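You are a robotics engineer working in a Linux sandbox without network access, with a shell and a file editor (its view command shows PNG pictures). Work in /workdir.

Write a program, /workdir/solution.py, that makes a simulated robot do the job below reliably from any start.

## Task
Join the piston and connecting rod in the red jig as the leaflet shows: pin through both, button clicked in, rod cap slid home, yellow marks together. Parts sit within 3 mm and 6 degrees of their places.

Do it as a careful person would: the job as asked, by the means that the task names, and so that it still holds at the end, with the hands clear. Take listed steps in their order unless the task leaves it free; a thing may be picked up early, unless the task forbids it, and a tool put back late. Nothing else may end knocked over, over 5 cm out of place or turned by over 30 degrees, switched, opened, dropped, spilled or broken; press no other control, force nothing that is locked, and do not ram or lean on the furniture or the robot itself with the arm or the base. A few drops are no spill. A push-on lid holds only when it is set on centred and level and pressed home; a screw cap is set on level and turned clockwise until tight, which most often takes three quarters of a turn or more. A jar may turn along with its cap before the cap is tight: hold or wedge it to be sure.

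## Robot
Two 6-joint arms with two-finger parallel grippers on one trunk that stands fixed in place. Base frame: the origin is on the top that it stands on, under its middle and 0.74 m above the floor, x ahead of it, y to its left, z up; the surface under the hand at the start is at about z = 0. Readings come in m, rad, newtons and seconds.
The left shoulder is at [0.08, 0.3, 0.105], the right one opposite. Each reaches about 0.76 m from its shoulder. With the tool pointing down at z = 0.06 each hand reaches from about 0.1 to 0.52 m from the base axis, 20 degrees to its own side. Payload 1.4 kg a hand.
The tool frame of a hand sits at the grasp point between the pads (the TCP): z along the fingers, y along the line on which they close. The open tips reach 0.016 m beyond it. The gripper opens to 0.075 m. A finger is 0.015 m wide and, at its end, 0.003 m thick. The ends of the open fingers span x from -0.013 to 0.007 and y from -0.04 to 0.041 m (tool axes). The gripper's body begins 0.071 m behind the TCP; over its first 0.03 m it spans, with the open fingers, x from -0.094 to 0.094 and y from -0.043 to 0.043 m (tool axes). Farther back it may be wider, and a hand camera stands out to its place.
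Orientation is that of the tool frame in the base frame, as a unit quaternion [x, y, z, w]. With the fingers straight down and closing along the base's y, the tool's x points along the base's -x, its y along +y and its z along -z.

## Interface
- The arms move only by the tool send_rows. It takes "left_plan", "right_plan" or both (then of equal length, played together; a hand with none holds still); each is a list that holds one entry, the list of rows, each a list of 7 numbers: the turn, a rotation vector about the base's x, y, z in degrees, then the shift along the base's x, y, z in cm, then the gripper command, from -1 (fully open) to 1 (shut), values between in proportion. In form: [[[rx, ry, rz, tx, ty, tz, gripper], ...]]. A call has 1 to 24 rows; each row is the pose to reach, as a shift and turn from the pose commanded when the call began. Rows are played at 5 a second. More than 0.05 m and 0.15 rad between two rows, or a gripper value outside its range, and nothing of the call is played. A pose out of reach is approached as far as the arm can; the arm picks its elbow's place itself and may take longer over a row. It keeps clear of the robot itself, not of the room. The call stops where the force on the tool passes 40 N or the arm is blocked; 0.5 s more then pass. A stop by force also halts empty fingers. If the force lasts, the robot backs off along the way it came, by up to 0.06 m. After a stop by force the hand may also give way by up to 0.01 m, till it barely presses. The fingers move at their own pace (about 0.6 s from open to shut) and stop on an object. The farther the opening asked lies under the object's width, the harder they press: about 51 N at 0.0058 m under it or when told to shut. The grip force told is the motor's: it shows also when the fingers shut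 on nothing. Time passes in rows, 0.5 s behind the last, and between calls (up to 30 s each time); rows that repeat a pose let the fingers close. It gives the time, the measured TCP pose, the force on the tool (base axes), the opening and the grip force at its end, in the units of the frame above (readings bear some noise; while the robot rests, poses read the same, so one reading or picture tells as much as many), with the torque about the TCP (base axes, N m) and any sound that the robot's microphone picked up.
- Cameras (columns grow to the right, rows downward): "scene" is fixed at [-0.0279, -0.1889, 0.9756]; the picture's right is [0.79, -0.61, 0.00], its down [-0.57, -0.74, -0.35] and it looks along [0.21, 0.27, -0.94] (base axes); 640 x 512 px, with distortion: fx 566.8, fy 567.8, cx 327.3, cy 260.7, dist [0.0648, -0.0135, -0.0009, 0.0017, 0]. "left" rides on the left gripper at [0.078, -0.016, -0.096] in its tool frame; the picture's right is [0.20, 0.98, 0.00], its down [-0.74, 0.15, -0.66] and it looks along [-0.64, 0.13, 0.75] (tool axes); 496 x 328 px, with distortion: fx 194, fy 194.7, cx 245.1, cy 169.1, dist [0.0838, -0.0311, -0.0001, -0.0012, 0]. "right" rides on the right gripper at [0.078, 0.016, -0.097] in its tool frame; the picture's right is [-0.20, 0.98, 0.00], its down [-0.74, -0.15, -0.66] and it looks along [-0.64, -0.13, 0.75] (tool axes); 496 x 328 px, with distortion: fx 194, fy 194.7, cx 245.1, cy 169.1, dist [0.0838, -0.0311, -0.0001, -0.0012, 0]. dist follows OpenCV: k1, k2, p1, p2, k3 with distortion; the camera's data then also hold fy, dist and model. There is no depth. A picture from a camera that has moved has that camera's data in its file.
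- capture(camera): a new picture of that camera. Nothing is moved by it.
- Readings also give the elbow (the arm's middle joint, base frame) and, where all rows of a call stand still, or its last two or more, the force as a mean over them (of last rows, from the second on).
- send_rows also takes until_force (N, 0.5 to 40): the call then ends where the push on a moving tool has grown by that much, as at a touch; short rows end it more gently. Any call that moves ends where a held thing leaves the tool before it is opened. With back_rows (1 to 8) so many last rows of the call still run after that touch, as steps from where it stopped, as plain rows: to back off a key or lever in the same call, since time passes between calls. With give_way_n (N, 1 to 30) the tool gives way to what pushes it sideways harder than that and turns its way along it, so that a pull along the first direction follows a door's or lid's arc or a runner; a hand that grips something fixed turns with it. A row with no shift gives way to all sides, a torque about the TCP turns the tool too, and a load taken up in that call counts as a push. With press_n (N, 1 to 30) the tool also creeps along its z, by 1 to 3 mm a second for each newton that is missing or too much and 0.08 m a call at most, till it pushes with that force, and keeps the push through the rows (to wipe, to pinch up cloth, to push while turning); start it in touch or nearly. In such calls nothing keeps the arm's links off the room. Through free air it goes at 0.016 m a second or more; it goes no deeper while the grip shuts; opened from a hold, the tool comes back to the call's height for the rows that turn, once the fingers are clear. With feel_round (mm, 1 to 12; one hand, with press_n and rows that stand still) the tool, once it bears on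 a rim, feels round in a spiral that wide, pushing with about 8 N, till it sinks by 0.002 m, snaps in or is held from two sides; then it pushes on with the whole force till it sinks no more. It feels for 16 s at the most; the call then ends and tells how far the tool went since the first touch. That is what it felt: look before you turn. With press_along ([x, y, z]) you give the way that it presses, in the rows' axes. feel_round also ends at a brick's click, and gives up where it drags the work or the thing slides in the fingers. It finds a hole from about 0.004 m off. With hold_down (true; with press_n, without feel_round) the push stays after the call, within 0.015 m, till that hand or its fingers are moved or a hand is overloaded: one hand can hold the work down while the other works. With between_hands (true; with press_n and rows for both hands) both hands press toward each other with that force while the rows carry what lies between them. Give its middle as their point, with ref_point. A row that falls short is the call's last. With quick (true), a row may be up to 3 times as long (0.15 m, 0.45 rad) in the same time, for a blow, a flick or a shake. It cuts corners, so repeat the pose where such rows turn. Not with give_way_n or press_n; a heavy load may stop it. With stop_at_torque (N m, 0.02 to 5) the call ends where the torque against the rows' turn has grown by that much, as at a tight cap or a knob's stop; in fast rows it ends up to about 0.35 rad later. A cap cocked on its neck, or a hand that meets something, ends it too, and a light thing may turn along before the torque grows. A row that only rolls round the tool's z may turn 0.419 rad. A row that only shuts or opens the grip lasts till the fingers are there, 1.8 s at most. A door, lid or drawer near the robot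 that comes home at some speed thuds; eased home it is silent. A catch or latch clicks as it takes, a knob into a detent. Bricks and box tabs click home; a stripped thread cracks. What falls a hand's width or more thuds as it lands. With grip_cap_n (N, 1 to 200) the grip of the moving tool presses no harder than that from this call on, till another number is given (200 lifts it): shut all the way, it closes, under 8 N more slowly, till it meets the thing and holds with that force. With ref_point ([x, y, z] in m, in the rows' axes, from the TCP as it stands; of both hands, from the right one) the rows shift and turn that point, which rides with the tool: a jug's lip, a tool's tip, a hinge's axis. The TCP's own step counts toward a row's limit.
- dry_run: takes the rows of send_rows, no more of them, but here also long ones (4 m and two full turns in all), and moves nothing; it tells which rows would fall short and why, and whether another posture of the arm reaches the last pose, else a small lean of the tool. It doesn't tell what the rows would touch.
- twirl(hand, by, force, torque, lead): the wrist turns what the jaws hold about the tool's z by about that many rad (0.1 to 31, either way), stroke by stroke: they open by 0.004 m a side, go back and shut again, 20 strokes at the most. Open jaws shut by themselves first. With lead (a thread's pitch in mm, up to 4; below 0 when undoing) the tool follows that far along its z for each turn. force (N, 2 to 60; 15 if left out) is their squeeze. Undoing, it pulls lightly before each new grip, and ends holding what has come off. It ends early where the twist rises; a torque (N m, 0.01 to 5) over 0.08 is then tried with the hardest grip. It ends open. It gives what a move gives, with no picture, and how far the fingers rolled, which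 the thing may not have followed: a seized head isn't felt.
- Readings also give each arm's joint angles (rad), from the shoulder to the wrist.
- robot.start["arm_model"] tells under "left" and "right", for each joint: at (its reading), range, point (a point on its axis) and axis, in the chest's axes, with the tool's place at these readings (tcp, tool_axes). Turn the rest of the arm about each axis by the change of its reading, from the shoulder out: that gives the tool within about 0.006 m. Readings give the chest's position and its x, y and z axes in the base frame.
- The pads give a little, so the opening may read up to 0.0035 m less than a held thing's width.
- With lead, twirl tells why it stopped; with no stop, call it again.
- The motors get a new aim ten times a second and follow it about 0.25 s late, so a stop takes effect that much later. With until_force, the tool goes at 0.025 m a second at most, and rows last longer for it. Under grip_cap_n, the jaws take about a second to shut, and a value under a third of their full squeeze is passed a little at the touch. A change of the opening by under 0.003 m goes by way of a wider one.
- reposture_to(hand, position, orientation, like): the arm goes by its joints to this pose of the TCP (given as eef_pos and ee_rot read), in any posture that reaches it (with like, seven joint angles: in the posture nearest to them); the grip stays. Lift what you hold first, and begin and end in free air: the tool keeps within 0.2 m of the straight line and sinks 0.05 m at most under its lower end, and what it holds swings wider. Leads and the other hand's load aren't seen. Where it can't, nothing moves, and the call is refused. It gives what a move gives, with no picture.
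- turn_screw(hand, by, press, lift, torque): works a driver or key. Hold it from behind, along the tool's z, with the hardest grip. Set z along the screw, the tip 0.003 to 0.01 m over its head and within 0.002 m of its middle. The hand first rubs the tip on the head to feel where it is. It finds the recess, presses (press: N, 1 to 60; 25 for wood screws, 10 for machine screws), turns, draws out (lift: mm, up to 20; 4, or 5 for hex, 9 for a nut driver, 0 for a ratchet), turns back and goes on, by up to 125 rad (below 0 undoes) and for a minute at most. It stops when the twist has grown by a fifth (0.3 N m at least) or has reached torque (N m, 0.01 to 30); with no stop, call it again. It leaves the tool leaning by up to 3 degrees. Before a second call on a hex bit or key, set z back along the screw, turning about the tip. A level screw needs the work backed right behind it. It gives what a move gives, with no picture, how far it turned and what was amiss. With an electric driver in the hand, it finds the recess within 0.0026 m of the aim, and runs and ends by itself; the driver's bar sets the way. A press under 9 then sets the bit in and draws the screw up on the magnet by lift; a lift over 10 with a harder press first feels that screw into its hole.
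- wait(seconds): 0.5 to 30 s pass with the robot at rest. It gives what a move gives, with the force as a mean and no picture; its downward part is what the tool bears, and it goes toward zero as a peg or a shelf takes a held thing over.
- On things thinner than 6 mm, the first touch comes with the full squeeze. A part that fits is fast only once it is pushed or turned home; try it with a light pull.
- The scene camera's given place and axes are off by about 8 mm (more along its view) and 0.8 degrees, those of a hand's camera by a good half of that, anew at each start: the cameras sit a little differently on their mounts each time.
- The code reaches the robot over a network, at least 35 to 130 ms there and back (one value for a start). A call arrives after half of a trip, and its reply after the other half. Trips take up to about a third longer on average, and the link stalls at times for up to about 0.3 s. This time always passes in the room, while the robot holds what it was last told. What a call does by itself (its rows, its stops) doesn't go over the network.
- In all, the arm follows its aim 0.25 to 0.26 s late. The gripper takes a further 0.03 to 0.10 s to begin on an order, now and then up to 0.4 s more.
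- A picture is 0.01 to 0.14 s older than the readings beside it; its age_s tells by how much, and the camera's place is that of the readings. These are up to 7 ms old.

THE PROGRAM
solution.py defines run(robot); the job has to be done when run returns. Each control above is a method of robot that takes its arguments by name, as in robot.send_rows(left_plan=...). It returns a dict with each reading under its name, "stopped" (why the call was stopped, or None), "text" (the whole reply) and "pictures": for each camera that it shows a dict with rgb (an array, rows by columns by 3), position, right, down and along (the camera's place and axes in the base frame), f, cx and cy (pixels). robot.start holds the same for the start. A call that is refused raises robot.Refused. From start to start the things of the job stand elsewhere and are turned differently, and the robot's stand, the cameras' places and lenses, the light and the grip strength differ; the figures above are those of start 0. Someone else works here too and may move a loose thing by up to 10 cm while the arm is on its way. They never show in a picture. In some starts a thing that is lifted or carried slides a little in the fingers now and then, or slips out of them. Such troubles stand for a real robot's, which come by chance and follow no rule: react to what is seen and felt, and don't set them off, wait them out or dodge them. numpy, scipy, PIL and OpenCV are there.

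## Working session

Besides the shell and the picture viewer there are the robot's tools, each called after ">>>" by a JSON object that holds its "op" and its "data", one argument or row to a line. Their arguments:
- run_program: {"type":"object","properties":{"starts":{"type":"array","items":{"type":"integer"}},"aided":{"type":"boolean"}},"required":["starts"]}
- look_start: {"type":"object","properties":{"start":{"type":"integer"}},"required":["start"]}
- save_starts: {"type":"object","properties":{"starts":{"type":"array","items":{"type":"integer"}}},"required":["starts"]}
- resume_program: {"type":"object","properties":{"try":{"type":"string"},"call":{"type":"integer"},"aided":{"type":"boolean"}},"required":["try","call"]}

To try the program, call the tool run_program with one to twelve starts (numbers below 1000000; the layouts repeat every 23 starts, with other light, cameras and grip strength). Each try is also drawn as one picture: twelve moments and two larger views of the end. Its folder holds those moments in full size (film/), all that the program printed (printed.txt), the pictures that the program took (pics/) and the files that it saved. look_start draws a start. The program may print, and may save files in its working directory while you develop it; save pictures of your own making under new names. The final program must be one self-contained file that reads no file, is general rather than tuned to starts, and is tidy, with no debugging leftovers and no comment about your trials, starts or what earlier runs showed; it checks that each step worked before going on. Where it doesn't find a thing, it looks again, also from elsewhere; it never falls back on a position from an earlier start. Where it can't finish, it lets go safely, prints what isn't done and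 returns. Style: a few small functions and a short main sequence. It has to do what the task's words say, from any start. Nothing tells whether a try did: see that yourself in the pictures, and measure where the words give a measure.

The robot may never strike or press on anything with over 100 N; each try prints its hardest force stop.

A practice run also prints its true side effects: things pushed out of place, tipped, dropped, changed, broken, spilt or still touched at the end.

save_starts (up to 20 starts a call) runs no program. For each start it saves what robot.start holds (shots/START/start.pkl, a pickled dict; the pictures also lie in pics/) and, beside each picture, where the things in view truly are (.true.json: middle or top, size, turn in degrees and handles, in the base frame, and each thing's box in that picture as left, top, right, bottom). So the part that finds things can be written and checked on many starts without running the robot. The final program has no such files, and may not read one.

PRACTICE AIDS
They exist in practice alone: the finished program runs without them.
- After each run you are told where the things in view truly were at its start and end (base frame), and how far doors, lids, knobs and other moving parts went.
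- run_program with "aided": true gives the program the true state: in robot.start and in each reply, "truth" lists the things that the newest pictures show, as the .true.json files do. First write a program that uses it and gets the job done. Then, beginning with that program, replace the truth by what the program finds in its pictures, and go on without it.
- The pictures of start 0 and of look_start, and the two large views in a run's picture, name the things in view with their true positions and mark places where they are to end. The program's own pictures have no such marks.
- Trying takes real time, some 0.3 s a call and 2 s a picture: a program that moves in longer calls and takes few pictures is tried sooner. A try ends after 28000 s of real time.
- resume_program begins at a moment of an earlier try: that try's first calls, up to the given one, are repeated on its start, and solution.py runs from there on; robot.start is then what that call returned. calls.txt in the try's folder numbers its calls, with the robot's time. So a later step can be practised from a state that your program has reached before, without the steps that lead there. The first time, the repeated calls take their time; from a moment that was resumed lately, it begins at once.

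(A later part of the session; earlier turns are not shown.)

```bash
cd /workdir/dev; cat p1_geo.py p2_models.py
```

```text
import collections
import contextlib
import functools
import itertools

import cv2
import numpy as np
from scipy.spatial import ConvexHull
from scipy.spatial.transform import Rotation

MM = 0.001
DEG = np.pi / 180
X, Y, Z = np.eye(3)
DICE = np.random.default_rng(0)


# ---------------------------------------------------------------- poses

def unit(v):
    v = np.asarray(v, float)
    return v / (np.linalg.norm(v, axis=-1, keepdims=True) + 1e-12)


def pose(place=(0, 0, 0), turn=(0, 0, 0)):
    """4x4 pose from a place and a rotation vector or matrix."""
    T = np.eye(4)
    turn = np.asarray(turn, float)
    T[:3, :3] = turn if turn.ndim == 2 else cv2.Rodrigues(turn)[0]
    T[:3, 3] = place
    return T


def spin(axis, degrees):
    return pose(turn=unit(axis) * degrees * DEG)


def inv(T):
    return pose(-T[:3, :3].T @ T[:3, 3], T[:3, :3].T)


def carry(T, points):
    return np.asarray(points) @ T[:3, :3].T + T[:3, 3]


def rotvec(R):
    sine = np.array([R[2, 1] - R[1, 2], R[0, 2] - R[2, 0], R[1, 0] - R[0, 1]]) / 2
    size, cosine = np.linalg.norm(sine), (R[0, 0] + R[1, 1] + R[2, 2] - 1) / 2
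    if cosine < -0.99:
        return Rotation.from_matrix(R[:3, :3]).as_rotvec()
    return sine * (np.arctan2(size, cosine) / size if size > 1e-9 else 1)


def gap(A, B):
    """Shift and turn, in the outer axes, that lead from pose A to pose B."""
    return np.r_[B[:3, 3] - A[:3, 3], rotvec(B[:3, :3] @ A[:3, :3].T)]


def moved(T, step):
    """Pose T after a shift and a turn about its own origin, in the outer axes."""
    turn = pose(turn=step[3:])[:3, :3] if len(step) > 3 else np.eye(3)
    return pose(T[:3, 3] + step[:3], turn @ T[:3, :3])


def angle(a, b):
    return np.arccos(np.clip(unit(a) @ unit(b), -1, 1)) / DEG


def turns(axis, angles, place=(0, 0, 0)):
    """Stack of poses that lie at a place and are turned about x, y or z."""
    T = np.zeros(np.shape(angles) + (4, 4)) + pose(place)
    i, j = (axis + 1) % 3, (axis + 2) % 3
    T[..., i, i] = T[..., j, j] = np.cos(angles)
    T[..., j, i] = np.sin(angles)
    T[..., i, j] = -T[..., j, i]
    return T


def spread(shift, turn, axes=np.eye(3)):
    """Covariance of a pose from its doubts along (mm) and about (degrees) some axes."""
    frame = np.kron(np.eye(2), axes[:3, :3])
    sigma = np.r_[np.ones(3) * shift * MM, np.ones(3) * turn * DEG]
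    return frame @ np.diag(sigma ** 2) @ frame.T


def lever(arm):
    """Turns the step of a body at one point into its step at the end of an arm from there."""
    return np.block([[np.eye(3), np.cross(np.eye(3), arm).T], [np.zeros((3, 3)), np.eye(3)]])


def swing(origin, T, shift, turn):
    """Covariance of a pose that rides on something that shifts and turns about an origin."""
    return lever(T[:3, 3] - origin) @ spread(shift, turn) @ lever(T[:3, 3] - origin).T


def raised(T, height):
    return T + np.outer((0, 0, height, 0), (0, 0, 0, 1))


# ---------------------------------------------------------------- shapes

RED, BLUE, BRASS, DARK, STEEL, METAL, PALE, PLAIN = range(8)


class Shape:
    """Union of convex solids (corners, paint) and painted marks (outline, normals, paint), given in mm.

    The coat is a paint and the share of the faces that shows it at least.
    """

    def __init__(self, solids, marks=(), step=2.0, creases=True, coat=None):
        hulls = [ConvexHull(np.asarray(points, float) * MM) for points, _ in solids]
        planes = [np.unique(hull.equations.round(6), axis=0) for hull in hulls]
        self.planes = np.vstack(planes)
        self.first = np.cumsum([0] + [len(p) for p in planes[:-1]])
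        self.points = np.vstack([hull.points for hull in hulls])
        self.middle = (self.points.min(axis=0) + self.points.max(axis=0)) / 2
        self.radius = np.linalg.norm(self.points - self.middle, axis=1).max()
        rows = [self.solid_edges(hull, paint, step * MM) for hull, (_, paint) in zip(hulls, solids)]
        rows += [self.mark_edges(line, normal, paint, step * MM) for line, normal, paint in marks]
        rows = np.vstack(rows)
        self.at, self.along, self.out, self.face_a, self.face_b = np.split(rows[:, :15], 5, axis=1)
        self.sharp, self.painted = (rows[:, 15] > 0) & creases, rows[:, 15] > 1
        self.paint = rows[:, 16].astype(int)
        self.skin, self.skin_normal = self.surface(hulls)
        self.coat = coat

    def surface(self, hulls, count=400):
        """Points strewn over the outside, and their normals."""
        corners = np.vstack([hull.points[hull.simplices] for hull in hulls])
        normals = np.vstack([hull.equations[:, :3] for hull in hulls])
        areas = np.linalg.norm(np.cross(corners[:, 1] - corners[:, 0], corners[:, 2] - corners[:, 0]), axis=1)
        dice = np.random.default_rng(0)
        chosen = dice.choice(len(areas), count, p=areas / areas.sum())
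        points = np.einsum("ij,ijk->ik", dice.dirichlet((1, 1, 1), count), corners[chosen])
        outside = self.distance(points + 0.2 * MM * normals[chosen]) > 0
        return points[outside], normals[chosen][outside]

    def distance(self, points):
        """Signed distance from the shape; beside its edges, a little less."""
        if len(points) > 4000:
            return np.concatenate([self.distance(half) for half in np.array_split(points, 2)])
        heights = points @ self.planes[:, :3].T + self.planes[:, 3]
        return np.maximum.reduceat(heights, self.first, axis=1).min(axis=1)

    def solid_edges(self, hull, paint, step):
        rows = []
        for i, j in np.ndindex(hull.neighbors.shape):
            k = hull.neighbors[i, j]
            a, b = hull.equations[[i, k], :3]
            if k > i and a @ b < 0.9999:
                p, q = hull.points[np.delete(hull.simplices[i], j)]
                count = max(1, round(np.linalg.norm(q - p) / step))
                rest = [*unit(q - p), *unit(a + b), *a, *b, a @ b < 0.85, paint]
                rows += [[*(p + (q - p) * (n + 0.5) / count), *rest] for n in range(count)]
        rows = np.array(rows)
        at, a, b = rows[:, :3], rows[:, 9:12], rows[:, 12:15]
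        solid = [self.distance(at + 0.2 * MM * way) < 0 for way in (a + b, a - b, b - a)]
        crease = solid[0] & (solid[1] != solid[2])
        return rows[crease | ~(solid[0] | solid[1] | solid[2])]

    @staticmethod
    def mark_edges(line, normal, paint, step):
        """The paint lies to the left of the line, seen from outside."""
        line = np.asarray(line, float) * MM
        normal = np.broadcast_to(normal, line.shape)
        rows = []
        for p, q, a, b in zip(line, line[1:], normal, normal[1:]):
            count = max(1, round(np.linalg.norm(q - p) / step))
            face = unit(a + b)
            rest = [*unit(q - p), *unit(np.cross(q - p, face)), *face, *face, 2, paint]
            rows += [[*(p + (q - p) * (n + 0.5) / count), *rest] for n in range(count)]
        return np.array(rows)

    def hides(self, eye, points, growth=-0.25 * MM):
        """Which of the points lie behind the shape, seen from the eye."""
        if len(points) > 4000:
            return np.concatenate([self.hides(eye, half, growth) for half in np.array_split(points, 2)])
        hidden = np.linalg.norm(np.cross(unit(points - eye), self.middle - eye), axis=1) < self.radius + 2 * MM
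        normals = self.planes[:, :3].astype(np.float32)
        height = (normals @ eye + self.planes[:, 3] - growth).astype(np.float32)
        slope = (points[hidden] - eye).astype(np.float32) @ normals.T
        slope[slope == 0] = 1e-12
        reach = -height / slope
        enter = np.maximum.reduceat(np.where(slope < 0, reach, 0), self.first, axis=1)
        leave = np.minimum.reduceat(np.where(slope > 0, reach, 1), self.first, axis=1)
        hidden[hidden] = (enter < np.minimum(leave, 1)).any(axis=1)
        return hidden


def box(xs, ys, zs):
    return np.array(list(itertools.product(xs, ys, zs)), float)


def arc(radius, start=0, end=360, count=24, middle=(0, 0)):
    turn = np.linspace(start, end, count + 1) * DEG
    return np.c_[np.cos(turn), np.sin(turn)] * radius + middle


def level(outline, z):
    return np.c_[outline, np.full(len(outline), z)]


def prism(outline, *heights):
    return np.vstack([level(outline, z) for z in heights])


def lathe(*profile, count=24, middle=(0, 0)):
    return np.vstack([level(arc(radius, count=count, middle=middle)[1:], z) for radius, z in profile])


def ring(inner, outer, start, end, heights, count, middle=(0, 0)):
    a, b = arc(inner, start, end, count, middle), arc(outer, start, end, count, middle)
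    return [prism(np.vstack([a[i:i + 2], b[i:i + 2]]), *heights) for i in range(count)]


def rectangle(xs, ys):
    return np.array([(xs[i], ys[j]) for i, j in ((0, 0), (1, 0), (1, 1), (0, 1), (0, 0))], float)


def mirrored(points, axis=1):
    return [points, points * np.where(np.arange(3) == axis, -1, 1)]


def on_x(points):
    """Lays a body that was built along z along x."""
    return np.asarray(points)[..., [2, 0, 1]]


# ---------------------------------------------------------------- the things, in mm

def painted(paint, *solids):
    return [(solid, paint) for solid in solids]


def yellow_mark(xs):
    return level(rectangle(xs, (-36.5, -26.1)), 10), Z, BRASS


def jig_shape():
    """x runs from the block's face at the cradle to the far end of the rails."""
    plate = np.vstack([prism(arc(6, a, a + 90, 3, middle), 0, 5.9) for a, middle in
                       ((0, (222.6, 51.7)), (90, (-79.8, 51.7)), (180, (-79.8, -51.7)), (270, (222.6, -51.7)))])
    return Shape(painted(PLAIN, plate)
                 + painted(STEEL, *mirrored(box((88.4, 208), (40.3, 45.7), (40.3, 46.9))))
                 + painted(RED, box((0, 208), (-45.5, 45.5), (5.9, 40.3)), box((-65.4, -4.3), (-31.6, 31.6), (5.9, 12)),
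                           box((-65.7, -58.3), (-19.8, 19.8), (12, 37.6)),
                           *mirrored(box((-40.6, -10.9), (17.3, 25.8), (12, 26.1)))), step=3)


def cradle_shape():
    return Shape(painted(PLAIN, box((-48.5, 48.5), (-41.5, 41.5), (0, 6)))
                 + painted(BLUE, box((-30.5, 30), (-35, 35), (6, 12)), box((-30.5, -22.5), (-21, 21), (12, 40)),
                           *mirrored(box((-8, 21), (22, 32), (12, 20)))), step=4)


def sockets_shape():
    return Shape([(box((-60, 60), (-24, 24), (0, 6)), PLAIN), (box((-43, 43), (-16.5, 16.5), (6, 20.2)), BLUE)],
                 [(level(arc(10, count=12, middle=(x, 0)), 20.2), Z, PLAIN) for x in (-25, 25)], step=4)


def leaflet_shape():
    """x runs along its foot, y away from the reader."""
    return Shape(painted(PALE, np.vstack([box((-210, 210), (0, 3), [0]), box((-210, 210), (135, 138), [265])])), step=12)


def piston_shape():
    """The origin is in the middle of the bore; x points out of the skirt, z out of the open end of the bore."""
    def band(x, start, end, count):
        line = arc(38.4, start, end, count)
        return on_x(level(line, x)), on_x(level(line / 38.4, 0))

    solids = painted(STEEL, on_x(lathe((38.4, -27.4), (38.4, -15.6), count=36)),
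                     *(on_x(wall) for a in (0, 180) for wall in ring(34.9, 38.4, a - 41, a + 41, (-15.6, 22.2), 5)),
                     *mirrored(box((-15.6, 16.2), (-15.8, 15.8), (10.45, 28)), 2),
                     *mirrored(box((-15.6, 15.7), (-29, 29), (21.5, 25.4)), 2))
    solids += painted(BRASS, lathe((11.5, -28), (11.5, -37), count=12))
    marks = [(level(arc(10.25), 28), Z, PLAIN), (*band(-26.2, 360, 0, 36), DARK), (*band(-17.2, 0, 360, 36), DARK)]
    for a in (0, 180):
        sides = band(-8.5, a - 30.4, a + 30.4, 6), band(18.2, a + 30.4, a - 30.4, 6), band(-8.5, a - 30.4, a, 0)
        marks.append((*(np.vstack(rows) for rows in zip(*sides)), DARK))
    return Shape(solids, marks, coat=(METAL, 0.6))


def rod_shape():
    """The origin is in the eye; x points to the studs, z out of the marked side."""
    return Shape(painted(DARK, lathe((14.15, -10), (14.15, 10)),
                         prism([(12, -7.45), (12, 7.45), (99.2, 11.4), (99.2, -11.4)], -7, 7),
                         prism([(99.2, -11.4), (99.2, 11.4), (116.1, 25.1), (116.1, -25.1)], -7, 7),
                         *ring(21, 26.2, 90, 270, (-10, 10), 8, (139.1, 0)),
                         *mirrored(box((117.9, 139.1), (20.8, 37.6), (-10, 10))),
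                         *mirrored(on_x(lathe((3.5, 139.1), (3.5, 171), count=12, middle=(30.8, 0))))),
                 [(level(arc(9.9), 10), Z, PLAIN), yellow_mark((127.1, 137.4))], coat=(DARK, 0.45))


def cap_shape():
    """The origin is in the split face; x points to the arch, z out of the marked side."""
    holes = [(on_x(level(arc(4.4, count=12, middle=(y, 0)), x)), way * X, PLAIN)
             for y in (-31, 31) for x, way in ((0, -1), (20.5, 1))]
    return Shape(painted(DARK, *ring(21.05, 27, -90, 90, (-9.9, 9.9), 10), *ring(27, 30.8, -54, 54, (-7, 7), 6),
                         *mirrored(box((0, 20.5), (21.1, 38), (-9.9, 9.9)))),
                 holes + [yellow_mark((2, 12.5))], step=1.5, coat=(DARK, 0.45))


def pin_shape():
    return Shape(painted(STEEL, lathe((8.15, -24), (9.4, -22.75), (9.4, 22.75), (8.15, 24))),
                 [(level(arc(5.25), 24), Z, DARK), (level(arc(5.25)[::-1], -24), -Z, DARK)], step=1.5, coat=(STEEL, 0.5))


def button_shape():
    """The stem points down."""
    return Shape(painted(BRASS, lathe((11.5, -2.5), (11.5, 6.5), (6, 7.3)), lathe((8.25, -7.5), (9.5, -6.25), (9.5, -2.5))),
                 step=1.2, coat=(BRASS, 0.7))


# In the tool frame: the middle of the pads, and a finger's sections as z, least x, most x and thickness.
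PAD = np.array([1.5, 0, 11]) * MM
FINGER = np.array([(16, -3.6, 6.5, 2.6), (9.7, -10, 7.1, 3.8), (-11, -24.8, 8.3, 6.2), (-45, -42, 11.3, 17)])


@functools.cache
def fingers_shape(width, with_roots):
    sections = [box((low, high), (width / 2, width / 2 + thick), [z]) for z, low, high, thick in FINGER]
    solids = [solid for pair in zip(sections, sections[1:]) for solid in mirrored(np.vstack(pair))]
    root = np.vstack([sections[2], box((-70, 14), (width / 2, width / 2 + 30), (-50, -70))])
    return Shape(painted(DARK, *solids, *mirrored(root) * with_roots), creases=False)


def fixtures_shape():
    """The mast with its head and the plates under the arms, in the base frame."""
    return Shape(painted(PLAIN, lathe((52, 0), (52, 50), (36, 55), (36, 100), count=12, middle=(-8, 0)),
                         np.vstack([lathe((26, 90), count=8, middle=(-12, 0)), lathe((46, 190), count=8, middle=(-55, 0)),
                                    lathe((46, 640), count=8, middle=(-250, 0))]),
                         box((-330, -170), (-70, 70), (600, 760)), *mirrored(box((22, 98), (198, 402), (0, 8)))), step=200)


def backdrop_shape():
    """The wall and the cartons along it, from the jig's row."""
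    return Shape(painted(PLAIN, box((-1500, 1500), (395, 600), (0, 900)), box((-1500, 1500), (300, 400), (0, 90))), step=2000)


def resting(shape, attitudes, yaws=(0,)):
    """Poses on the bench for some attitudes, each with some turns about the vertical."""
    return np.array([pose((0, 0, -carry(T, shape.points)[:, 2].min())) @ spin(Z, yaw) @ T for T in attitudes for yaw in yaws])


def around(step):
    return range(0, 360, step)


class Kind:
    """A shape, a blob of paint to spot it by (place and size, mm) and the ways in which it rests on the bench.

    A way lists attitudes, turns about the vertical and an allowance for the faint edges that it shows.
    """

    def __init__(self, shape, paint, heart, size, ways, sure=0.45, blur=0.3):
        self.shape, self.paint, self.size, self.sure, self.blur = shape, paint, size * MM, sure, blur
        self.ways = [resting(shape, attitudes, yaws) for attitudes, yaws, _ in ways]
        self.allowances, self.heart = [1 + way[2] for way in ways], np.array(heart) * MM

    def spot(self, T):
        """Where the blob appears for a resting pose."""
        return np.r_[carry(T, self.heart)[:2], 0.88 * carry(T, self.shape.points)[:, 2].max()]


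FLAT = np.eye(4)
KINDS = {
    "jig": Kind(jig_shape(), RED, (95, 0, 40), 90, [([FLAT], range(-170, -9, 4), 0)], 0.4),
    "cradle": Kind(cradle_shape(), BLUE, (0, 0, 0), 60, [], 0.25, 1.5),
    "sockets": Kind(sockets_shape(), BLUE, (0, 0, 0), 40, [], 0.25, 1.0),
    "leaflet": Kind(leaflet_shape(), PALE, (0, 0, 0), 0, [], 0.4, 3.0),
    "piston": Kind(piston_shape(), METAL, (-4, 0, 8), 60,
                   [([spin(X, roll) for roll in (-25, 0, 25)], around(20), 0),
                    ([spin(X, roll) for roll in (-105, -65, 65, 105)], around(24), 0),
                    ([spin(Y, 90)], around(30), 0)], 0.37),
    "rod": Kind(rod_shape(), BRASS, (132, -31, 10), 10, [([FLAT], around(5), 0)], 0.38),
    "pin": Kind(pin_shape(), METAL, (0, 0, 0), 19, [([FLAT], [0], 0), ([spin(Y, 90)], range(0, 180, 15), 0)]),
    "button": Kind(button_shape(), BRASS, (0, 0, 2), 20,
                   [([FLAT], [0], 0), ([spin(Y, 180)], [0], 0.36), ([spin(Y, 90)], around(30), 0.2),
                    ([spin(Y, 62)], around(30), 0.05)]),
    "cap": Kind(cap_shape(), BRASS, (7, -31, 10), 10, [([FLAT], around(10), 0)], 0.38),
}
PARTS = ("piston", "rod", "pin", "button", "cap")
FIXTURES, BACKDROP = fixtures_shape(), backdrop_shape()
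```

```bash
cd /workdir/dev; cat p3_vision.py
```

```text
# ---------------------------------------------------------------- pictures

def ramp(value, low, high):
    return np.clip((value - low) / (high - low), 0, 1)


def sample(image, pixels):
    """Bilinear reading of an image at an (n, m, 2) array of pixels."""
    return cv2.remap(image, pixels.astype(np.float32), None, cv2.INTER_LINEAR, borderMode=cv2.BORDER_REPLICATE)


class View:
    """An undistorted picture, the pose of its camera and what is known to stand in its way."""

    def __init__(self, picture):
        self.focal = np.array([picture["f"], picture.get("fy", picture["f"])])
        self.centre = np.array([picture["cx"], picture["cy"]])
        self.size = np.array(picture["rgb"].shape[1::-1])
        K = np.array([[self.focal[0], 0, self.centre[0]], [0, self.focal[1], self.centre[1]], [0, 0, 1]])
        dist = np.asarray(picture.get("dist", np.zeros(5)), float)
        source = cv2.initUndistortRectifyMap(K, dist, None, K, tuple(self.size), cv2.CV_32FC2)[0]
        self.rgb = cv2.remap(picture["rgb"].astype(np.float32), source, None, cv2.INTER_CUBIC).clip(0, 255)
        self.open = ((source > 1) & (source < self.size - 2)).all(axis=2).astype(np.uint8)
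        axes = np.array([picture["right"], picture["down"], picture["along"]]).T
        self.T = pose(picture["position"], Rotation.from_matrix(axes).as_matrix())
        self.screens = []

    def project(self, points):
        local = carry(inv(self.T), points)
        return local[..., :2] / np.maximum(local[..., 2:], 0.005) * self.focal + self.centre

    def rays(self, pixels):
        flat = (np.asarray(pixels) - self.centre) / self.focal
        return unit(np.concatenate([flat, np.ones_like(flat[..., :1])], axis=-1) @ self.T[:3, :3].T)

    def ground(self, pixels, height):
        rays = self.rays(pixels)
        return self.T[:3, 3] + rays * (height - self.T[2, 3]) / np.minimum(rays[..., 2:], -0.01)

    def scale(self, point):
        """Pixels to the metre at a point."""
        return self.focal[0] / max((point - self.T[:3, 3]) @ self.T[:3, 2], 0.02)

    def cover(self, balls):
        for ball in balls[(balls[:, :3] - self.T[:3, 3]) @ self.T[:3, 2] > 0.05]:
            middle = self.project(ball[:3]).clip(-9999, 9999).astype(int)
            cv2.circle(self.open, middle.tolist(), int((ball[3] + 0.012) * self.scale(ball[:3])), 0, -1)

    def shows(self, points, itself=None):
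        """Which points are in the picture and behind nothing that is known."""
        pixels = self.project(points).round()
        seen = ((pixels >= 0) & (pixels < self.size)).all(axis=1) & ((points - self.T[:3, 3]) @ self.T[:3, 2] > 0.02)
        seen[seen] = self.open[pixels[seen, 1].astype(int), pixels[seen, 0].astype(int)] > 0
        for shape, T in self.screens:
            if shape is not itself and seen.any():
                back = inv(T)
                seen[seen] = ~shape.hides(carry(back, self.T[:3, 3]), carry(back, points[seen]), 0.8 * MM)
        return seen

    def bench_colours(self):
        """Samples of the bare bench in front of the arms."""
        grid = box(np.linspace(0.05, 0.45, 30), np.linspace(-0.5, 0.5, 75), [0])
        grid = np.vstack([grid[self.shows(grid)], grid[:1]])
        colours = sample(self.rgb, self.project(grid)[None])[0] + 1
        tint = np.log(colours[:, :2] / colours[:, 1:])
        return colours[(np.abs(tint - (0.12, 0.25)) < 0.22).all(axis=1) & (colours[:, 1] > 0.6 * np.median(colours[:, 1]))]

    def balance(self, bench):
        """Scales the colours by those of the bench and maps how much each pixel is like each paint."""
        self.colour = (self.rgb / bench).astype(np.float32)
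        r, g, b = cv2.split(np.log(cv2.GaussianBlur(self.colour, (0, 0), 0.6) + 0.06))
        light, warm, yellow = (r + g + b) / 3, r - g, g - b
        red = ramp(warm, 0.3, 0.8) * ramp(yellow, 0.25, 0.05)
        blue = ramp(yellow, -0.4, -0.65) * ramp(warm, -0.15, -0.35)
        brass = ramp(yellow, 0.15, 0.5) * ramp(warm, 0.45, 0.3)
        dark = ramp(light, -0.3, -0.8) * (1 - np.maximum(np.maximum(red, blue), brass))
        steel = ramp(yellow, -0.05, -0.2) * (1 - np.maximum(red, blue))
        pale = ramp(light, -0.15, 0.15) * ramp(yellow, -0.03, -0.13)
        self.paints = np.stack([red, blue, brass, dark, steel, np.maximum(steel, dark), pale, np.zeros_like(red)])
        return self


class Outline:
    """The edge points of a shape at pose T that a view shows."""

    def __init__(self, view, shape, T, most=400):
        eye = carry(inv(T), view.T[:3, 3])
        sight = unit(eye - shape.at)
        a, b = (np.einsum("ij,ij->i", sight, face) for face in (shape.face_a, shape.face_b))
        rim = (a > 0) != (b > 0)
        chosen = np.flatnonzero((rim | shape.sharp & (np.minimum(a, b) > 0.12))
                                & (np.abs(np.einsum("ij,ij->i", sight, shape.along)) < 0.93))
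        chosen = chosen[np.linspace(0, len(chosen) - 1, min(len(chosen), int(1.5 * most))).astype(int)]
        chosen = chosen[~shape.hides(eye, shape.at[chosen])]
        self.whole = len(chosen)
        self.index = chosen = chosen[view.shows(carry(T, shape.at[chosen]), shape)]
        self.local, self.paint = shape.at[chosen], shape.paint[chosen]
        facing = np.where((a > b)[:, None], shape.face_a, shape.face_b)[chosen]
        mirrors_bench = (self.paint == STEEL) & (facing @ T[2, :3] < 0.3)
        self.bounds = (rim | shape.painted)[chosen] & (self.paint != PLAIN) & ~mirrors_bench
        self.pixels = view.project(carry(T, self.local))
        along, out = (view.project(carry(T, self.local + 0.2 * MM * way[chosen])) - self.pixels
                      for way in (shape.along, shape.out))
        normal = unit(along) @ np.array([[0, 1], [-1, 0]])
        self.normal = normal * np.where(np.einsum("ij,ij->i", normal, out) < 0, -1, 1)[:, None]

    def share(self):
        return len(self.index) / max(self.whole, 1)

    def rate(self, view, pixels, span):
        """How well the outline suits the picture at each of a stack of placings, looking a span to either side."""
        inner, outer = pixels - span * self.normal, pixels + span * self.normal
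        a, b = sample(view.colour, inner), sample(view.colour, outer)
        contrast = np.linalg.norm(a - b, axis=2) / ((a + b).mean(axis=2) / 2 + 0.25)
        merit = 0.5 * contrast ** 2 / (contrast ** 2 + 0.2 ** 2)
        for paint in np.unique(self.paint[self.bounds]):
            rows = self.bounds & (self.paint == paint)
            merit[:, rows] += 0.5 * (sample(view.paints[paint], inner[:, rows]) - sample(view.paints[paint], outer[:, rows]))
        return (merit * sample(view.open, pixels)).sum(axis=1) / (0.7 * len(self.index) + 0.3 * self.whole)

    def match(self, view, reach):
        """Seeks the picture's edge along each normal; gives its offset in pixels and its strength."""
        offsets = np.arange(-reach - 2, reach + 2.1, 0.5)
        spots = self.pixels[:, None] + offsets[:, None] * self.normal[:, None]
        aside = 0.8 * (self.normal @ np.array([[0, 1], [-1, 0]]))[:, None]
        colours = sum(sample(view.colour, spots + k * aside) for k in (-1, 0, 1)) / 3
        slope = np.linalg.norm(colours[:, 4:-2] - colours[:, 2:-4], axis=2)
        before, here, after = slope[:, :-2], slope[:, 1:-1], slope[:, 2:]
        contrast = here / (colours[:, 4:-4].mean(axis=2) + 0.25)
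        strength = contrast ** 2 / (contrast ** 2 + 0.07 ** 2) * ((here >= before) & (here > after))
        for paint in np.unique(self.paint[self.bounds]):
            rows = self.bounds & (self.paint == paint)
            like = sample(view.paints[paint], spots[rows])
            strength[rows] *= 0.5 + 0.5 * np.clip(2 * (like[:, 1:-7] - like[:, 7:-1]), -0.7, 1)
        best = np.argmax(strength * np.exp(-(offsets[4:-4] / reach) ** 2), axis=1)
        before, here, after, strength = (v[np.arange(len(best)), best] for v in (before, here, after, strength))
        finer = 0.25 * (after - before) / np.maximum(2 * here - before - after, 1e-6)
        return offsets[4:-4][best] + finer.clip(-0.25, 0.25), strength

    def slopes(self, view, T):
        """How far each point moves along its normal for each of the six steps of moved(T, step)."""
        points = carry(T, self.local)
        local = carry(inv(view.T), points)
        pull = self.normal * view.focal / local[:, 2:]
        pull = np.c_[pull, -(pull * local[:, :2]).sum(axis=1) / local[:, 2]] @ view.T[:3, :3].T
        return np.c_[pull, np.cross(points - T[:3, 3], pull)]


def filled(view, shape, T):
    """How fully the faces of a shape at pose T show its coat, from 0 to 1."""
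    if not shape.coat:
        return 1.0
    (paint, share), eye = shape.coat, carry(inv(T), view.T[:3, 3])
    sight = unit(eye - shape.skin)
    facing = np.einsum("ij,ij->i", sight, shape.skin_normal)
    mirrors_bench = (paint in (STEEL, METAL)) & ((2 * facing[:, None] * shape.skin_normal - sight) @ T[2, :3] < 0.3)
    points = shape.skin[(facing > 0.25) & ~mirrors_bench]
    points = carry(T, points[~shape.hides(eye, points)])
    points = points[view.shows(points, shape)]
    return min(sample(view.paints[paint], view.project(points)[None]).mean() / share, 1) if len(points) > 5 else 1.0


class Fit:
    """The pose of a shape, fitted to a view's edges from a start; doubt is the covariance of the guess."""

    def __init__(self, view, shape, guess, doubt, start, reaches=(4, 3, 2, 1.5)):
        self.T, firm = start, np.linalg.inv(doubt + 1e-10 * np.eye(6))
        self.score = self.shown = self.merit = self.surprise = 0.0
        for reach in reaches:
            line = Outline(view, shape, self.T)
            if len(line.index) < 12:
                return
            (offset, strength), slopes = line.match(view, reach), line.slopes(view, self.T)
            miss = offset
            for scale in np.array([0.6, 0.4, 0.25, 0.25]) * reach:
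                weights = strength / (1 + (miss / scale) ** 2) ** 2
                self.weight = slopes.T @ (slopes * weights[:, None])
                step = np.linalg.solve(self.weight + firm, slopes.T @ (weights * offset) + firm @ gap(self.T, guess))
                miss = offset - slopes @ step
            self.T = moved(self.T, step)
        self.score = np.mean(strength * np.exp(-(miss / 0.8) ** 2)) * filled(view, shape, self.T)
        self.shown = len(line.index) / line.whole
        step = gap(guess, self.T)
        self.pull, self.surprise = (self.weight + firm) @ step, step @ firm @ step
        self.merit = self.score * (0.5 + 0.5 * self.shown) - 0.002 * self.surprise


def merit_of(fit):
    return fit.merit


def locate(view, shape, guess, doubt, tries=3):
    """The best fit near a guess; the wider the doubt, the more starts are tried."""
    line, starts = Outline(view, shape, guess, 120), [guess]
    if len(line.index) > 11:
        slopes = line.slopes(view, guess)
        wide = np.sqrt(np.einsum("ij,jk,ik", slopes, doubt, slopes) / len(slopes))
        if wide > 1.2:
            span = np.clip(wide / 4, 1.5, 6)
            steps = DICE.multivariate_normal(np.zeros(6), 1.5 * doubt, int(min(5000, 60 * wide ** 2)), check_valid="ignore")
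            points = carry(guess, line.local)
            points = points + steps[:, None, :3] + np.cross(steps[:, None, 3:], points - guess[:3, 3])
            best = np.argsort(-line.rate(view, view.project(points), span))[:tries]
            starts += [moved(guess, step) for step in steps[best]]
    reaches = (4, 3, 2, 1.5) if len(starts) == 1 else (2 * span + 2, span + 2, 3, 2, 1.5)
    return max((Fit(view, shape, guess, doubt, start, reaches) for start in starts), key=merit_of)


def blobs(view, kind, near, radius, count):
    """Pixels within a radius of a place where a blob of the kind's paint and size stands out on the bench."""
    grid = np.stack(np.meshgrid(*(np.arange(0, n, 2) for n in view.size)), axis=-1)
    points = view.ground(grid, kind.spot(kind.ways[0][0])[2])
    far = np.linalg.norm(points - view.T[:3, 3], axis=2)
    inside = (np.linalg.norm(points[..., :2] - near[:2], axis=2) < radius) & (far < 0.003 * view.focal[0] + 0.3)
    if not inside.any():
        return []
    bare = np.ones(inside.shape, np.float32)
    bare[inside] = view.shows(view.ground(grid[inside], 0), kind.shape)
    bare = cv2.resize(cv2.erode(bare, np.ones((3, 3))), tuple(view.size))
    size = max(1.2, 0.3 * kind.size * view.focal[0] / np.median(far[inside]))
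    paint = view.paints[kind.paint] * view.open * (0.35 + 0.65 * bare)
    strength = cv2.GaussianBlur(paint, (0, 0), size) - 0.7 * cv2.GaussianBlur(paint, (0, 0), 2.5 * size)
    peaks = (strength == cv2.dilate(strength, np.ones((5, 5)))) & (strength > 0.03)
    strength = cv2.dilate(strength * peaks, np.ones((2, 2)))[::2, ::2][inside]
    order = np.argsort(-strength)[:np.count_nonzero(strength)]
    return grid[inside][order[view.shows(points[inside][order], kind.shape)][:count]]


def resting_doubt(name, T, shift=6, yaw=8):
    doubt = spread((shift, shift, 0.3), (1, 1, yaw) if name in PARTS else (0.1, 0.1, yaw))
    return doubt + spread(0, (18 if name == "piston" else 0, 0, 0), T)


def seeds(view, kind, pixel, rests):
    """Resting poses that put a kind's blob on a pixel, each with its merit, the best first."""
    rated = []
    for rest in rests:
        spot = kind.spot(rest)
        T = moved(rest, view.ground(pixel, spot[2]) - spot)
        line = Outline(view, kind.shape, T, 100)
        if len(line.index) > max(11, 0.35 * line.whole):
            shifts = box(*[np.linspace(-1, 1, 9) * (0.35 * kind.size + 2 * MM)] * 2, [0])
            span = np.clip(0.07 * kind.size * view.scale(T[:3, 3]), 1.5, 6)
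            merits = line.rate(view, view.project(carry(T, line.local) + shifts[:, None]), span)
            rated.append((merits.max(), moved(T, shifts[merits.argmax()])))
    return [T for _, T in sorted(rated, key=lambda row: -row[0])]


def search(view, name, pixels, thorough=False):
    """Fits of a thing that rests on the bench with its blob at some pixels, one for each way to rest; the best first."""
    kind, fits = KINDS[name], []
    for pixel, (way, rests) in itertools.product(pixels, enumerate(kind.ways)):
        found = []
        for T in seeds(view, kind, pixel, rests)[:5 if thorough or len(kind.ways) == 1 else 3]:
            doubt = resting_doubt(name, T) + swing(view.T[:3, 3], T, 1.5, 0.4)
            span = np.clip(0.07 * kind.size * view.scale(T[:3, 3]), 1.5, 6)
            found.append(Fit(view, kind.shape, T, doubt, T, (2 * span + 2, span + 2, 3, 2, 1.5)))
            found += [locate(view, kind.shape, T, doubt, 2)] if thorough else []
        for fit in sorted(found, key=merit_of)[-1:]:
            fit.way, fit.merit = way, fit.merit * kind.allowances[way]
            fits.append(fit)
    return sorted(fits, key=merit_of, reverse=True)
```

```bash
cd /workdir/dev; cat p4_kin.py p5_belief.py p6_arm.py
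```

```text
# ---------------------------------------------------------------- the arms' build

JOINTS = [0, 1, 3, 4, 5, 6]
LEAST = np.array([-2.583, -1.536, 0.45, -1.536, 0.035, -2.059])
MOST = np.array([3.019, 2.059, 3.054, 1.536, 3.107, 2.059])
UPPER, FORE, FORE_LIFT, KNUCKLE = 0.264, 0.245, 0.060, 0.0741
TOOL = pose((0.166, 0, -0.044), [(0, 0, 1), (0, 1, 0), (-1, 0, 0)])


def links(side, q):
    """Poses of the six links and the tool for joint angles q; side is 1 for the left arm, -1 for the right."""
    q = np.moveaxis(q, -1, 0)
    steps = (turns(2, -side * q[0], (0.06, 0.3 * side, 0.105)), turns(1, q[1], (0.02, 0, 0)),
             turns(1, q[2] - np.pi / 2, (0, 0, UPPER)), turns(1, q[3], (FORE, 0, FORE_LIFT)),
             turns(2, side * (q[4] - np.pi / 2), (KNUCKLE, 0, 0)), turns(0, -side * q[5]), TOOL)
    return list(itertools.accumulate(steps, np.matmul))


def jacobian(side, q):
    frames = links(side, q)
    axes = np.array([sign * T[:3, k] for T, k, sign in zip(frames, (2, 1, 1, 1, 2, 0), (-side, 1, 1, 1, side, -side))])
    return np.vstack([np.cross(axes, [frames[6][:3, 3] - T[:3, 3] for T in frames[:6]]).T, axes.T])


def joints_for(side, tools):
    """Joint angles for a stack of tool poses; NaN where the arm is too short."""
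    wrist = tools @ inv(TOOL)
    x, y, z = np.moveaxis(wrist[..., :3, 3] - (0.06, 0.3 * side, 0.105), -1, 0)
    bearing = np.arctan2(y, x)
    R = turns(2, -bearing) @ wrist
    pitch = np.pi / 2 - np.arctan2(R[..., 0, 0], -R[..., 2, 0])
    out, up = np.hypot(x, y) - 0.02 - KNUCKLE * np.cos(pitch), z + KNUCKLE * np.sin(pitch)
    far, fore = np.hypot(out, up), np.hypot(FORE, FORE_LIFT)
    with np.errstate(invalid="ignore"):
        shoulder = np.arctan2(out, up) - np.arccos((UPPER ** 2 + far ** 2 - fore ** 2) / (2 * UPPER * far))
        elbow = np.arccos((far ** 2 - UPPER ** 2 - fore ** 2) / (2 * UPPER * fore)) + np.arctan2(FORE_LIFT, FORE)
    return np.stack([-side * bearing, shoulder, elbow, pitch - shoulder - elbow + np.pi / 2,
                     np.pi / 2 + side * np.arcsin(R[..., 1, 0].clip(-1, 1)),
                     side * np.arctan2(R[..., 1, 2], R[..., 1, 1])], axis=-1)


def beads(start, end, count):
    """A row of balls, each x, y, z and radius, from mm."""
    return np.linspace(start, end, count) * MM


LINK_BALLS = [beads((0, 0, -70, 45), (10, 0, 0, 48), 3),
              np.vstack([beads((0, 0, 40, 42), (0, 0, 190, 36), 5), beads((0, 0, 225, 48), (0, 0, 264, 50), 2)]),
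              np.vstack([beads((25, 0, 30, 48), (60, 0, 60, 42), 2), beads((100, 0, 60, 32), (215, 0, 60, 32), 4)]),
              np.vstack([beads((0, 0, 0, 42), (40, 0, 45, 36), 2), beads((74, 0, 50, 38), (74, 0, 15, 38), 2)]),
              beads((0, 0, 0, 40), (60, 0, 0, 36), 3)]


def finger_balls():
    rows = [beads((-48, 9, -44, 9), (-64, 10, -52, 9), 2), beads((-80, 12, -61, 11), (0, 15, -58, 14), 5)]
    for z in (15.7, 10, 4, -3, -11, -21, -33, -45):
        low, high, thick = (np.interp(-z, -FINGER[:, 0], FINGER[:, k]) for k in (1, 2, 3))
        r = thick / 2
        rows.append(beads((low + r, r, min(z, 16 - r), r), (high - r, r, min(z, 16 - r), r), 3 + (z < 12)))
    return np.vstack(rows)


FINGER_BALLS = finger_balls()


def hand_balls(side, width):
    """The fingers, the gripper's body and the camera on its stalk, in the tool frame."""
    finger = FINGER_BALLS + (0, width / 2, 0, 0)
    body = [beads((-78, y, -86, 19), (-8, y, -86, 19), 4) for y in (-28, 0, 28)]
    camera = beads((-5, -3 * side, -118, 12), (60, -13 * side, -110, 12), 4), beads(*[(85, -17 * side, -104, 21)] * 2, 1)
    return np.vstack([finger, finger * (1, -1, 1, 1), *body, *camera])


def part_balls(name):
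    points = KINDS[name].shape.at
    return np.pad(points[::len(points) // 50], ((0, 0), (0, 1)), constant_values=2 * MM)


def place_balls(T, balls):
    """Balls that ride on a stack of poses."""
    centres = balls[:, :3] @ np.swapaxes(T[..., :3, :3], -1, -2) + T[..., None, :3, 3]
    return np.concatenate([centres, np.broadcast_to(balls[:, 3:], centres.shape[:-1] + (1,))], axis=-1)


def arm_balls(side, q, in_hand):
    frames = links(side, q)
    return np.concatenate([*map(place_balls, frames, LINK_BALLS), place_balls(frames[6], in_hand)], axis=-2)


# ---------------------------------------------------------------- belief

def nudged(value, step):
    return moved(value, step) if value.ndim == 2 else value + step


class Belief:
    """Kalman filter over named poses and vectors. A function of the means gives any pose that depends on them."""

    def __init__(self):
        self.mean, self.slots, self.cov = {}, {}, np.zeros((0, 0))

    def put(self, name, value, doubt, slopes=0):
        """Sets a value; slopes tell how it depends on what was believed before."""
        known = len(self.cov)
        slot = self.slots.setdefault(name, np.arange(known, known + len(doubt)))
        change = np.eye(max(known, slot[-1] + 1), known)
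        change[slot] = slopes
        self.mean[name], self.cov = value, change @ self.cov @ change.T
        self.cov[np.ix_(slot, slot)] += doubt

    def linearise(self, function):
        T, slopes = function(self.mean), np.zeros((6, len(self.cov)))
        for name, value in self.mean.items():
            def change(step):
                return gap(T, function({**self.mean, name: nudged(value, step * 1e-5)})) / 1e-5

            slot = self.slots[name]
            if np.abs(change(np.sqrt(np.arange(2, len(slot) + 2)))).max() > 1e-7:
                slopes[:, slot] = np.array([change(step) for step in np.eye(len(slot))]).T
        return T, slopes

    def derive(self, name, function, doubt):
        T, slopes = self.linearise(function)
        self.put(name, T, doubt, slopes)

    def loosen(self, name, doubt):
        self.cov[np.ix_(self.slots[name], self.slots[name])] += doubt

    def update(self, slopes, weight, pull, blur):
        """Takes in a measurement in information form, made no sharper than the covariance blur."""
        soften = np.linalg.inv(np.eye(6) + weight @ blur)
        weight, pull, cross = soften @ weight, soften @ pull, self.cov @ slopes.T
        gain = cross @ np.linalg.inv(np.eye(6) + weight @ slopes @ cross)
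        step, self.cov = gain @ pull, self.cov - gain @ weight @ cross.T
        self.cov = (self.cov + self.cov.T) / 2
        self.mean = {name: nudged(value, step[self.slots[name]]) for name, value in self.mean.items()}


# ---------------------------------------------------------------- one arm

class Setback(Exception):
    """A move or a step did not work out."""


STIFFNESS = np.array([80, 80, 80, 10, 10, 10.0])
FRICTION = np.array([7, 18, 20, 21, 16, 14]) * 1e-3
SUBSETS = np.array(list(itertools.product((0, 1), repeat=6)))[1:, None]

# How the true joints differ from their readings, as mean and doubt: a fixed offset, a sag under the hand's
# weight and some play for each, then the lean of the arm's foot.
FAULTS = np.array([(0, 0.017)] * 6 + [(0, 0), (0.025, 0.02), (0, 0.025), (0.12, 0.04), (0.11, 0.04), (0.05, 0.05)]
                  + [(-0.002, 0.002)] * 6 + [(0, 0.005)] * 2)
DRIFT = spread(1.2, 0.3)
FOLDED = np.array([0, -0.62, 1.78, 1.35, np.pi / 2, 0])


def reading(reply, name):
    return pose(reply[f"{name}_eef_pos"], Rotation.from_quat(reply[f"{name}_ee_rot"]).as_matrix())


def eased(count):
    return (1 - np.cos(np.linspace(0, np.pi, count + 1)[1:, None])) / 2


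class Arm:
    """Drives the soft joints of one arm: each is aimed past its goal by as much as friction holds it back."""

    def __init__(self, robot, name, belief):
        self.robot, self.name, self.belief, self.side = robot, name, belief, 1 if name == "left" else -1
        self.opening, self.held, self.hold, self.weight = 0.075, None, None, 0.0
        self.snapped, self.finger_fits, self.tried = False, 0, []
        self.read(robot.start)
        self.mount = inv(links(self.side, self.q)[6]) @ View(robot.start["pictures"][name]).T
        self.aim, self.seen_at, self.heading = self.q.copy(), self.q.copy(), np.zeros(6)
        self.friction, self.bias, self.rest = FRICTION.copy(), np.zeros(6), FOLDED
        belief.put(name, FAULTS[:, 0], np.diag(FAULTS[:, 1] ** 2))
        belief.put(f"{name} drift", np.zeros(6), DRIFT)
        belief.put(f"{name} camera", self.mount, spread((3, 3, 7), 0.4, self.mount))

    def read(self, reply):
        """Takes the joints' readings, sharpened by the tool's pose, which is told in finer steps."""
        q, scale = np.array(reply[f"{self.name}_joint angles"])[JOINTS], np.array([6, 6, 6, 1, 1, 1])
        slopes = jacobian(self.side, q) * scale[:, None]
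        miss = gap(links(self.side, q)[6], reading(reply, self.name)) * scale
        self.q = q + np.linalg.solve(slopes.T @ slopes + np.eye(6), slopes.T @ miss)
        self.width = reply[f"{self.name}_gripper_width"]
        self.snapped |= "snap" in str(reply.get("heard"))

    def kinship(self, q):
        """How much of the error that is left over at the last look still holds at q."""
        return np.exp(-np.sum((q - self.seen_at) ** 2) / (2 * 0.35 ** 2))

    def model(self, q):
        """The true pose of the tool at readings q, as a function of the belief."""
        slopes, kinship = jacobian(self.side, q), self.kinship(q)
        reach = -(slopes[:3] + np.cross(slopes[3:].T, -0.1 * links(self.side, q)[6][:3, 2]).T)[2]
        foot, terms = pose((0.06, 0.3 * self.side, 0)), np.array([np.ones(6), reach, self.heading])

        def tool(mean):
            faults = mean[self.name]
            T = links(self.side, q + (faults[:18].reshape(3, 6) * terms).sum(axis=0))[6]
            return moved(foot @ pose(turn=(*faults[18:], 0)) @ inv(foot) @ T, kinship * mean[f"{self.name} drift"])
        return tool

    def tool(self, q=None):
        return self.model(self.q if q is None else q)(self.belief.mean)

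    def age_drift(self):
        name, kinship = f"{self.name} drift", self.kinship(self.q)
        slopes = kinship * np.eye(len(self.belief.cov))[self.belief.slots[name]]
        self.belief.put(name, kinship * self.belief.mean[name], (1 - kinship ** 2) * DRIFT + 0.01 * DRIFT, slopes)
        self.seen_at = self.q.copy()

    def true(self, q):
        return q + self.belief.mean[self.name][:6]

    def readings(self, tools):
        """Roughly the readings for a stack of true tool poses."""
        return joints_for(self.side, tools) - self.belief.mean[self.name][:6]

    def joints(self, T):
        """The readings at which the tool truly has pose T."""
        q = joints_for(self.side, T)
        for _ in range(2):
            if np.isnan(q).any():
                raise Setback("out of reach")
            q = joints_for(self.side, T @ inv(self.tool(q)) @ links(self.side, q)[6])
        if not (slack(q) > 0.03):
            raise Setback("out of reach")
        return q

    def send(self, aims):
        """Plays the aims as rows, with more rows between them where they lie too far apart."""
        tools = [links(self.side, self.aim)[6]]
        for start, end in zip([self.aim, *aims], np.clip(aims, LEAST + 0.04, MOST - 0.04)):
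            step = gap(tools[-1], links(self.side, end)[6])
            count = 1 + int(max(np.linalg.norm(step[:3]) / 0.04, np.linalg.norm(step[3:]) / 0.125))
            tools += list(links(self.side, np.linspace(start, end, count + 1)[1:])[6])
        self.aim = end
        for k in range(0, len(tools) - 1, 24):
            steps = [gap(tools[k], T) for T in tools[k + 1:k + 25]]
            rows = [[*(step[3:] / DEG), *(100 * step[:3]), float(np.clip(1 - self.opening / 0.0375, -1, 1))] for step in steps]
            reply = self.robot.send_rows(**{f"{self.name}_plan": [rows]})
            self.read(reply)
            if reply["stopped"] or any("out of reach" in key for key in reply):
                self.rest_aim()
                raise Setback(f"the {self.name} arm was held up: {reply['stopped'] or 'out of reach'}")

    def rest_aim(self):
        """After a stop it is open what the motors aim at, so they are told anew to stay where they are."""
        self.aim = self.q.copy()
        T = links(self.side, self.q)[6]
        with contextlib.suppress(self.robot.Refused):
            self.read(self.robot.reposture_to(hand=self.name, position=T[:3, 3].tolist(), like=np.insert(self.q, 2, 0).tolist(),
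                                              orientation=Rotation.from_matrix(T[:3, :3]).as_quat().tolist()))

    def load(self, q, force=0, point=None):
        """How far the aim must lie past q for the hand to carry its load and push with a force at a point."""
        slopes = lever(0 * Z if point is None else point - self.tool(q)[:3, 3]) @ jacobian(self.side, q)
        return slopes[:3].T @ (force + self.weight * Z) / STIFFNESS

    def follow(self, path, force=0, learn=False):
        """Moves along a path of readings; a slow move in free air teaches the joints' friction."""
        start, last, aim, aims = self.q, self.q, self.q + self.bias, []
        for q in path:
            going = np.abs(q - last) > 0.0015
            self.heading = np.where(going, np.sign(q - last), self.heading)
            last = np.where(going, q, last)
            aim = np.where(going, q + self.bias + self.friction * self.heading, aim)
            aims.append(aim + self.load(q, force))
        self.send(aims + aims[-1:])
        if learn:
            short = np.where(last != start, last - self.q, 0).clip(-0.012, 0.012)
            self.bias = self.bias + 0.2 * short
            self.friction = np.clip(self.friction + 0.2 * short * self.heading, 0.5 * FRICTION, 2 * FRICTION)

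    def sweep(self, postures):
        """Goes through postures on straight lines of the joints, easing into each."""
        path = [self.q]
        for q in postures:
            path += list(path[-1] + (q - path[-1]) * eased(3 + int(np.abs(q - path[-1]).max() / 0.085)))
        self.follow(path[1:])

    def glide(self, T, speed=0.04, force=None):
        """Goes to a pose on a straight line; a force, be it nil, is given for a move in touch with something."""
        start = self.tool()
        step = gap(start, T)
        count = 3 + int(max(np.linalg.norm(step[:3]) / (0.2 * speed), np.linalg.norm(step[3:]) / 0.06))
        path = [self.joints(moved(start, step * share)) for share in eased(count)]
        self.follow(path, 0 if force is None else force, force is None)

    def settle(self, T, point, within=0.8 * MM, length=0.03, force=None):
        """Nudges as few joints as will do until the tool has pose T, judged at a point; turns count by a length."""
        for _ in range(4):
            weigh = np.diag([1, 1, 0.5, length, length, length]) @ lever(point - self.tool()[:3, 3])
            miss, slopes = weigh @ gap(self.tool(), T), weigh @ jacobian(self.side, self.q) * SUBSETS
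            if np.linalg.norm(miss) < within:
                return
            steps = np.linalg.pinv(slopes) @ miss
            left = np.einsum("ijk,ik->ij", slopes, steps) - miss
            best = np.argmin((left ** 2).sum(axis=1) + 0.0025 ** 2 * (slopes ** 2).sum(axis=(1, 2)))
            self.follow(self.q + steps[best] * eased(4), 0 if force is None else force, force is None)

    def press(self, force, point):
        """Bears on what the hand touches at a point with a growing force, and eases off again."""
        push = self.load(self.q, force, point)
        push = push + self.friction * np.tanh(push / self.friction)
        self.send(self.q + self.bias + push * np.r_[np.linspace(0.2, 1, 7), 1, 1, 1][:, None])
        self.send(np.linspace(self.aim, self.q + self.bias, 4)[1:])

    def grip(self, opening):
        """Opens or shuts the fingers with the arm at ease."""
        self.opening, self.weight = opening, 0.0
        self.send([self.q + self.bias] * 5)


def slack(q):
    """How far the joints are from their ends."""
    return np.nan_to_num(np.minimum(q - LEAST, MOST - q).min(axis=-1), nan=-1)
```

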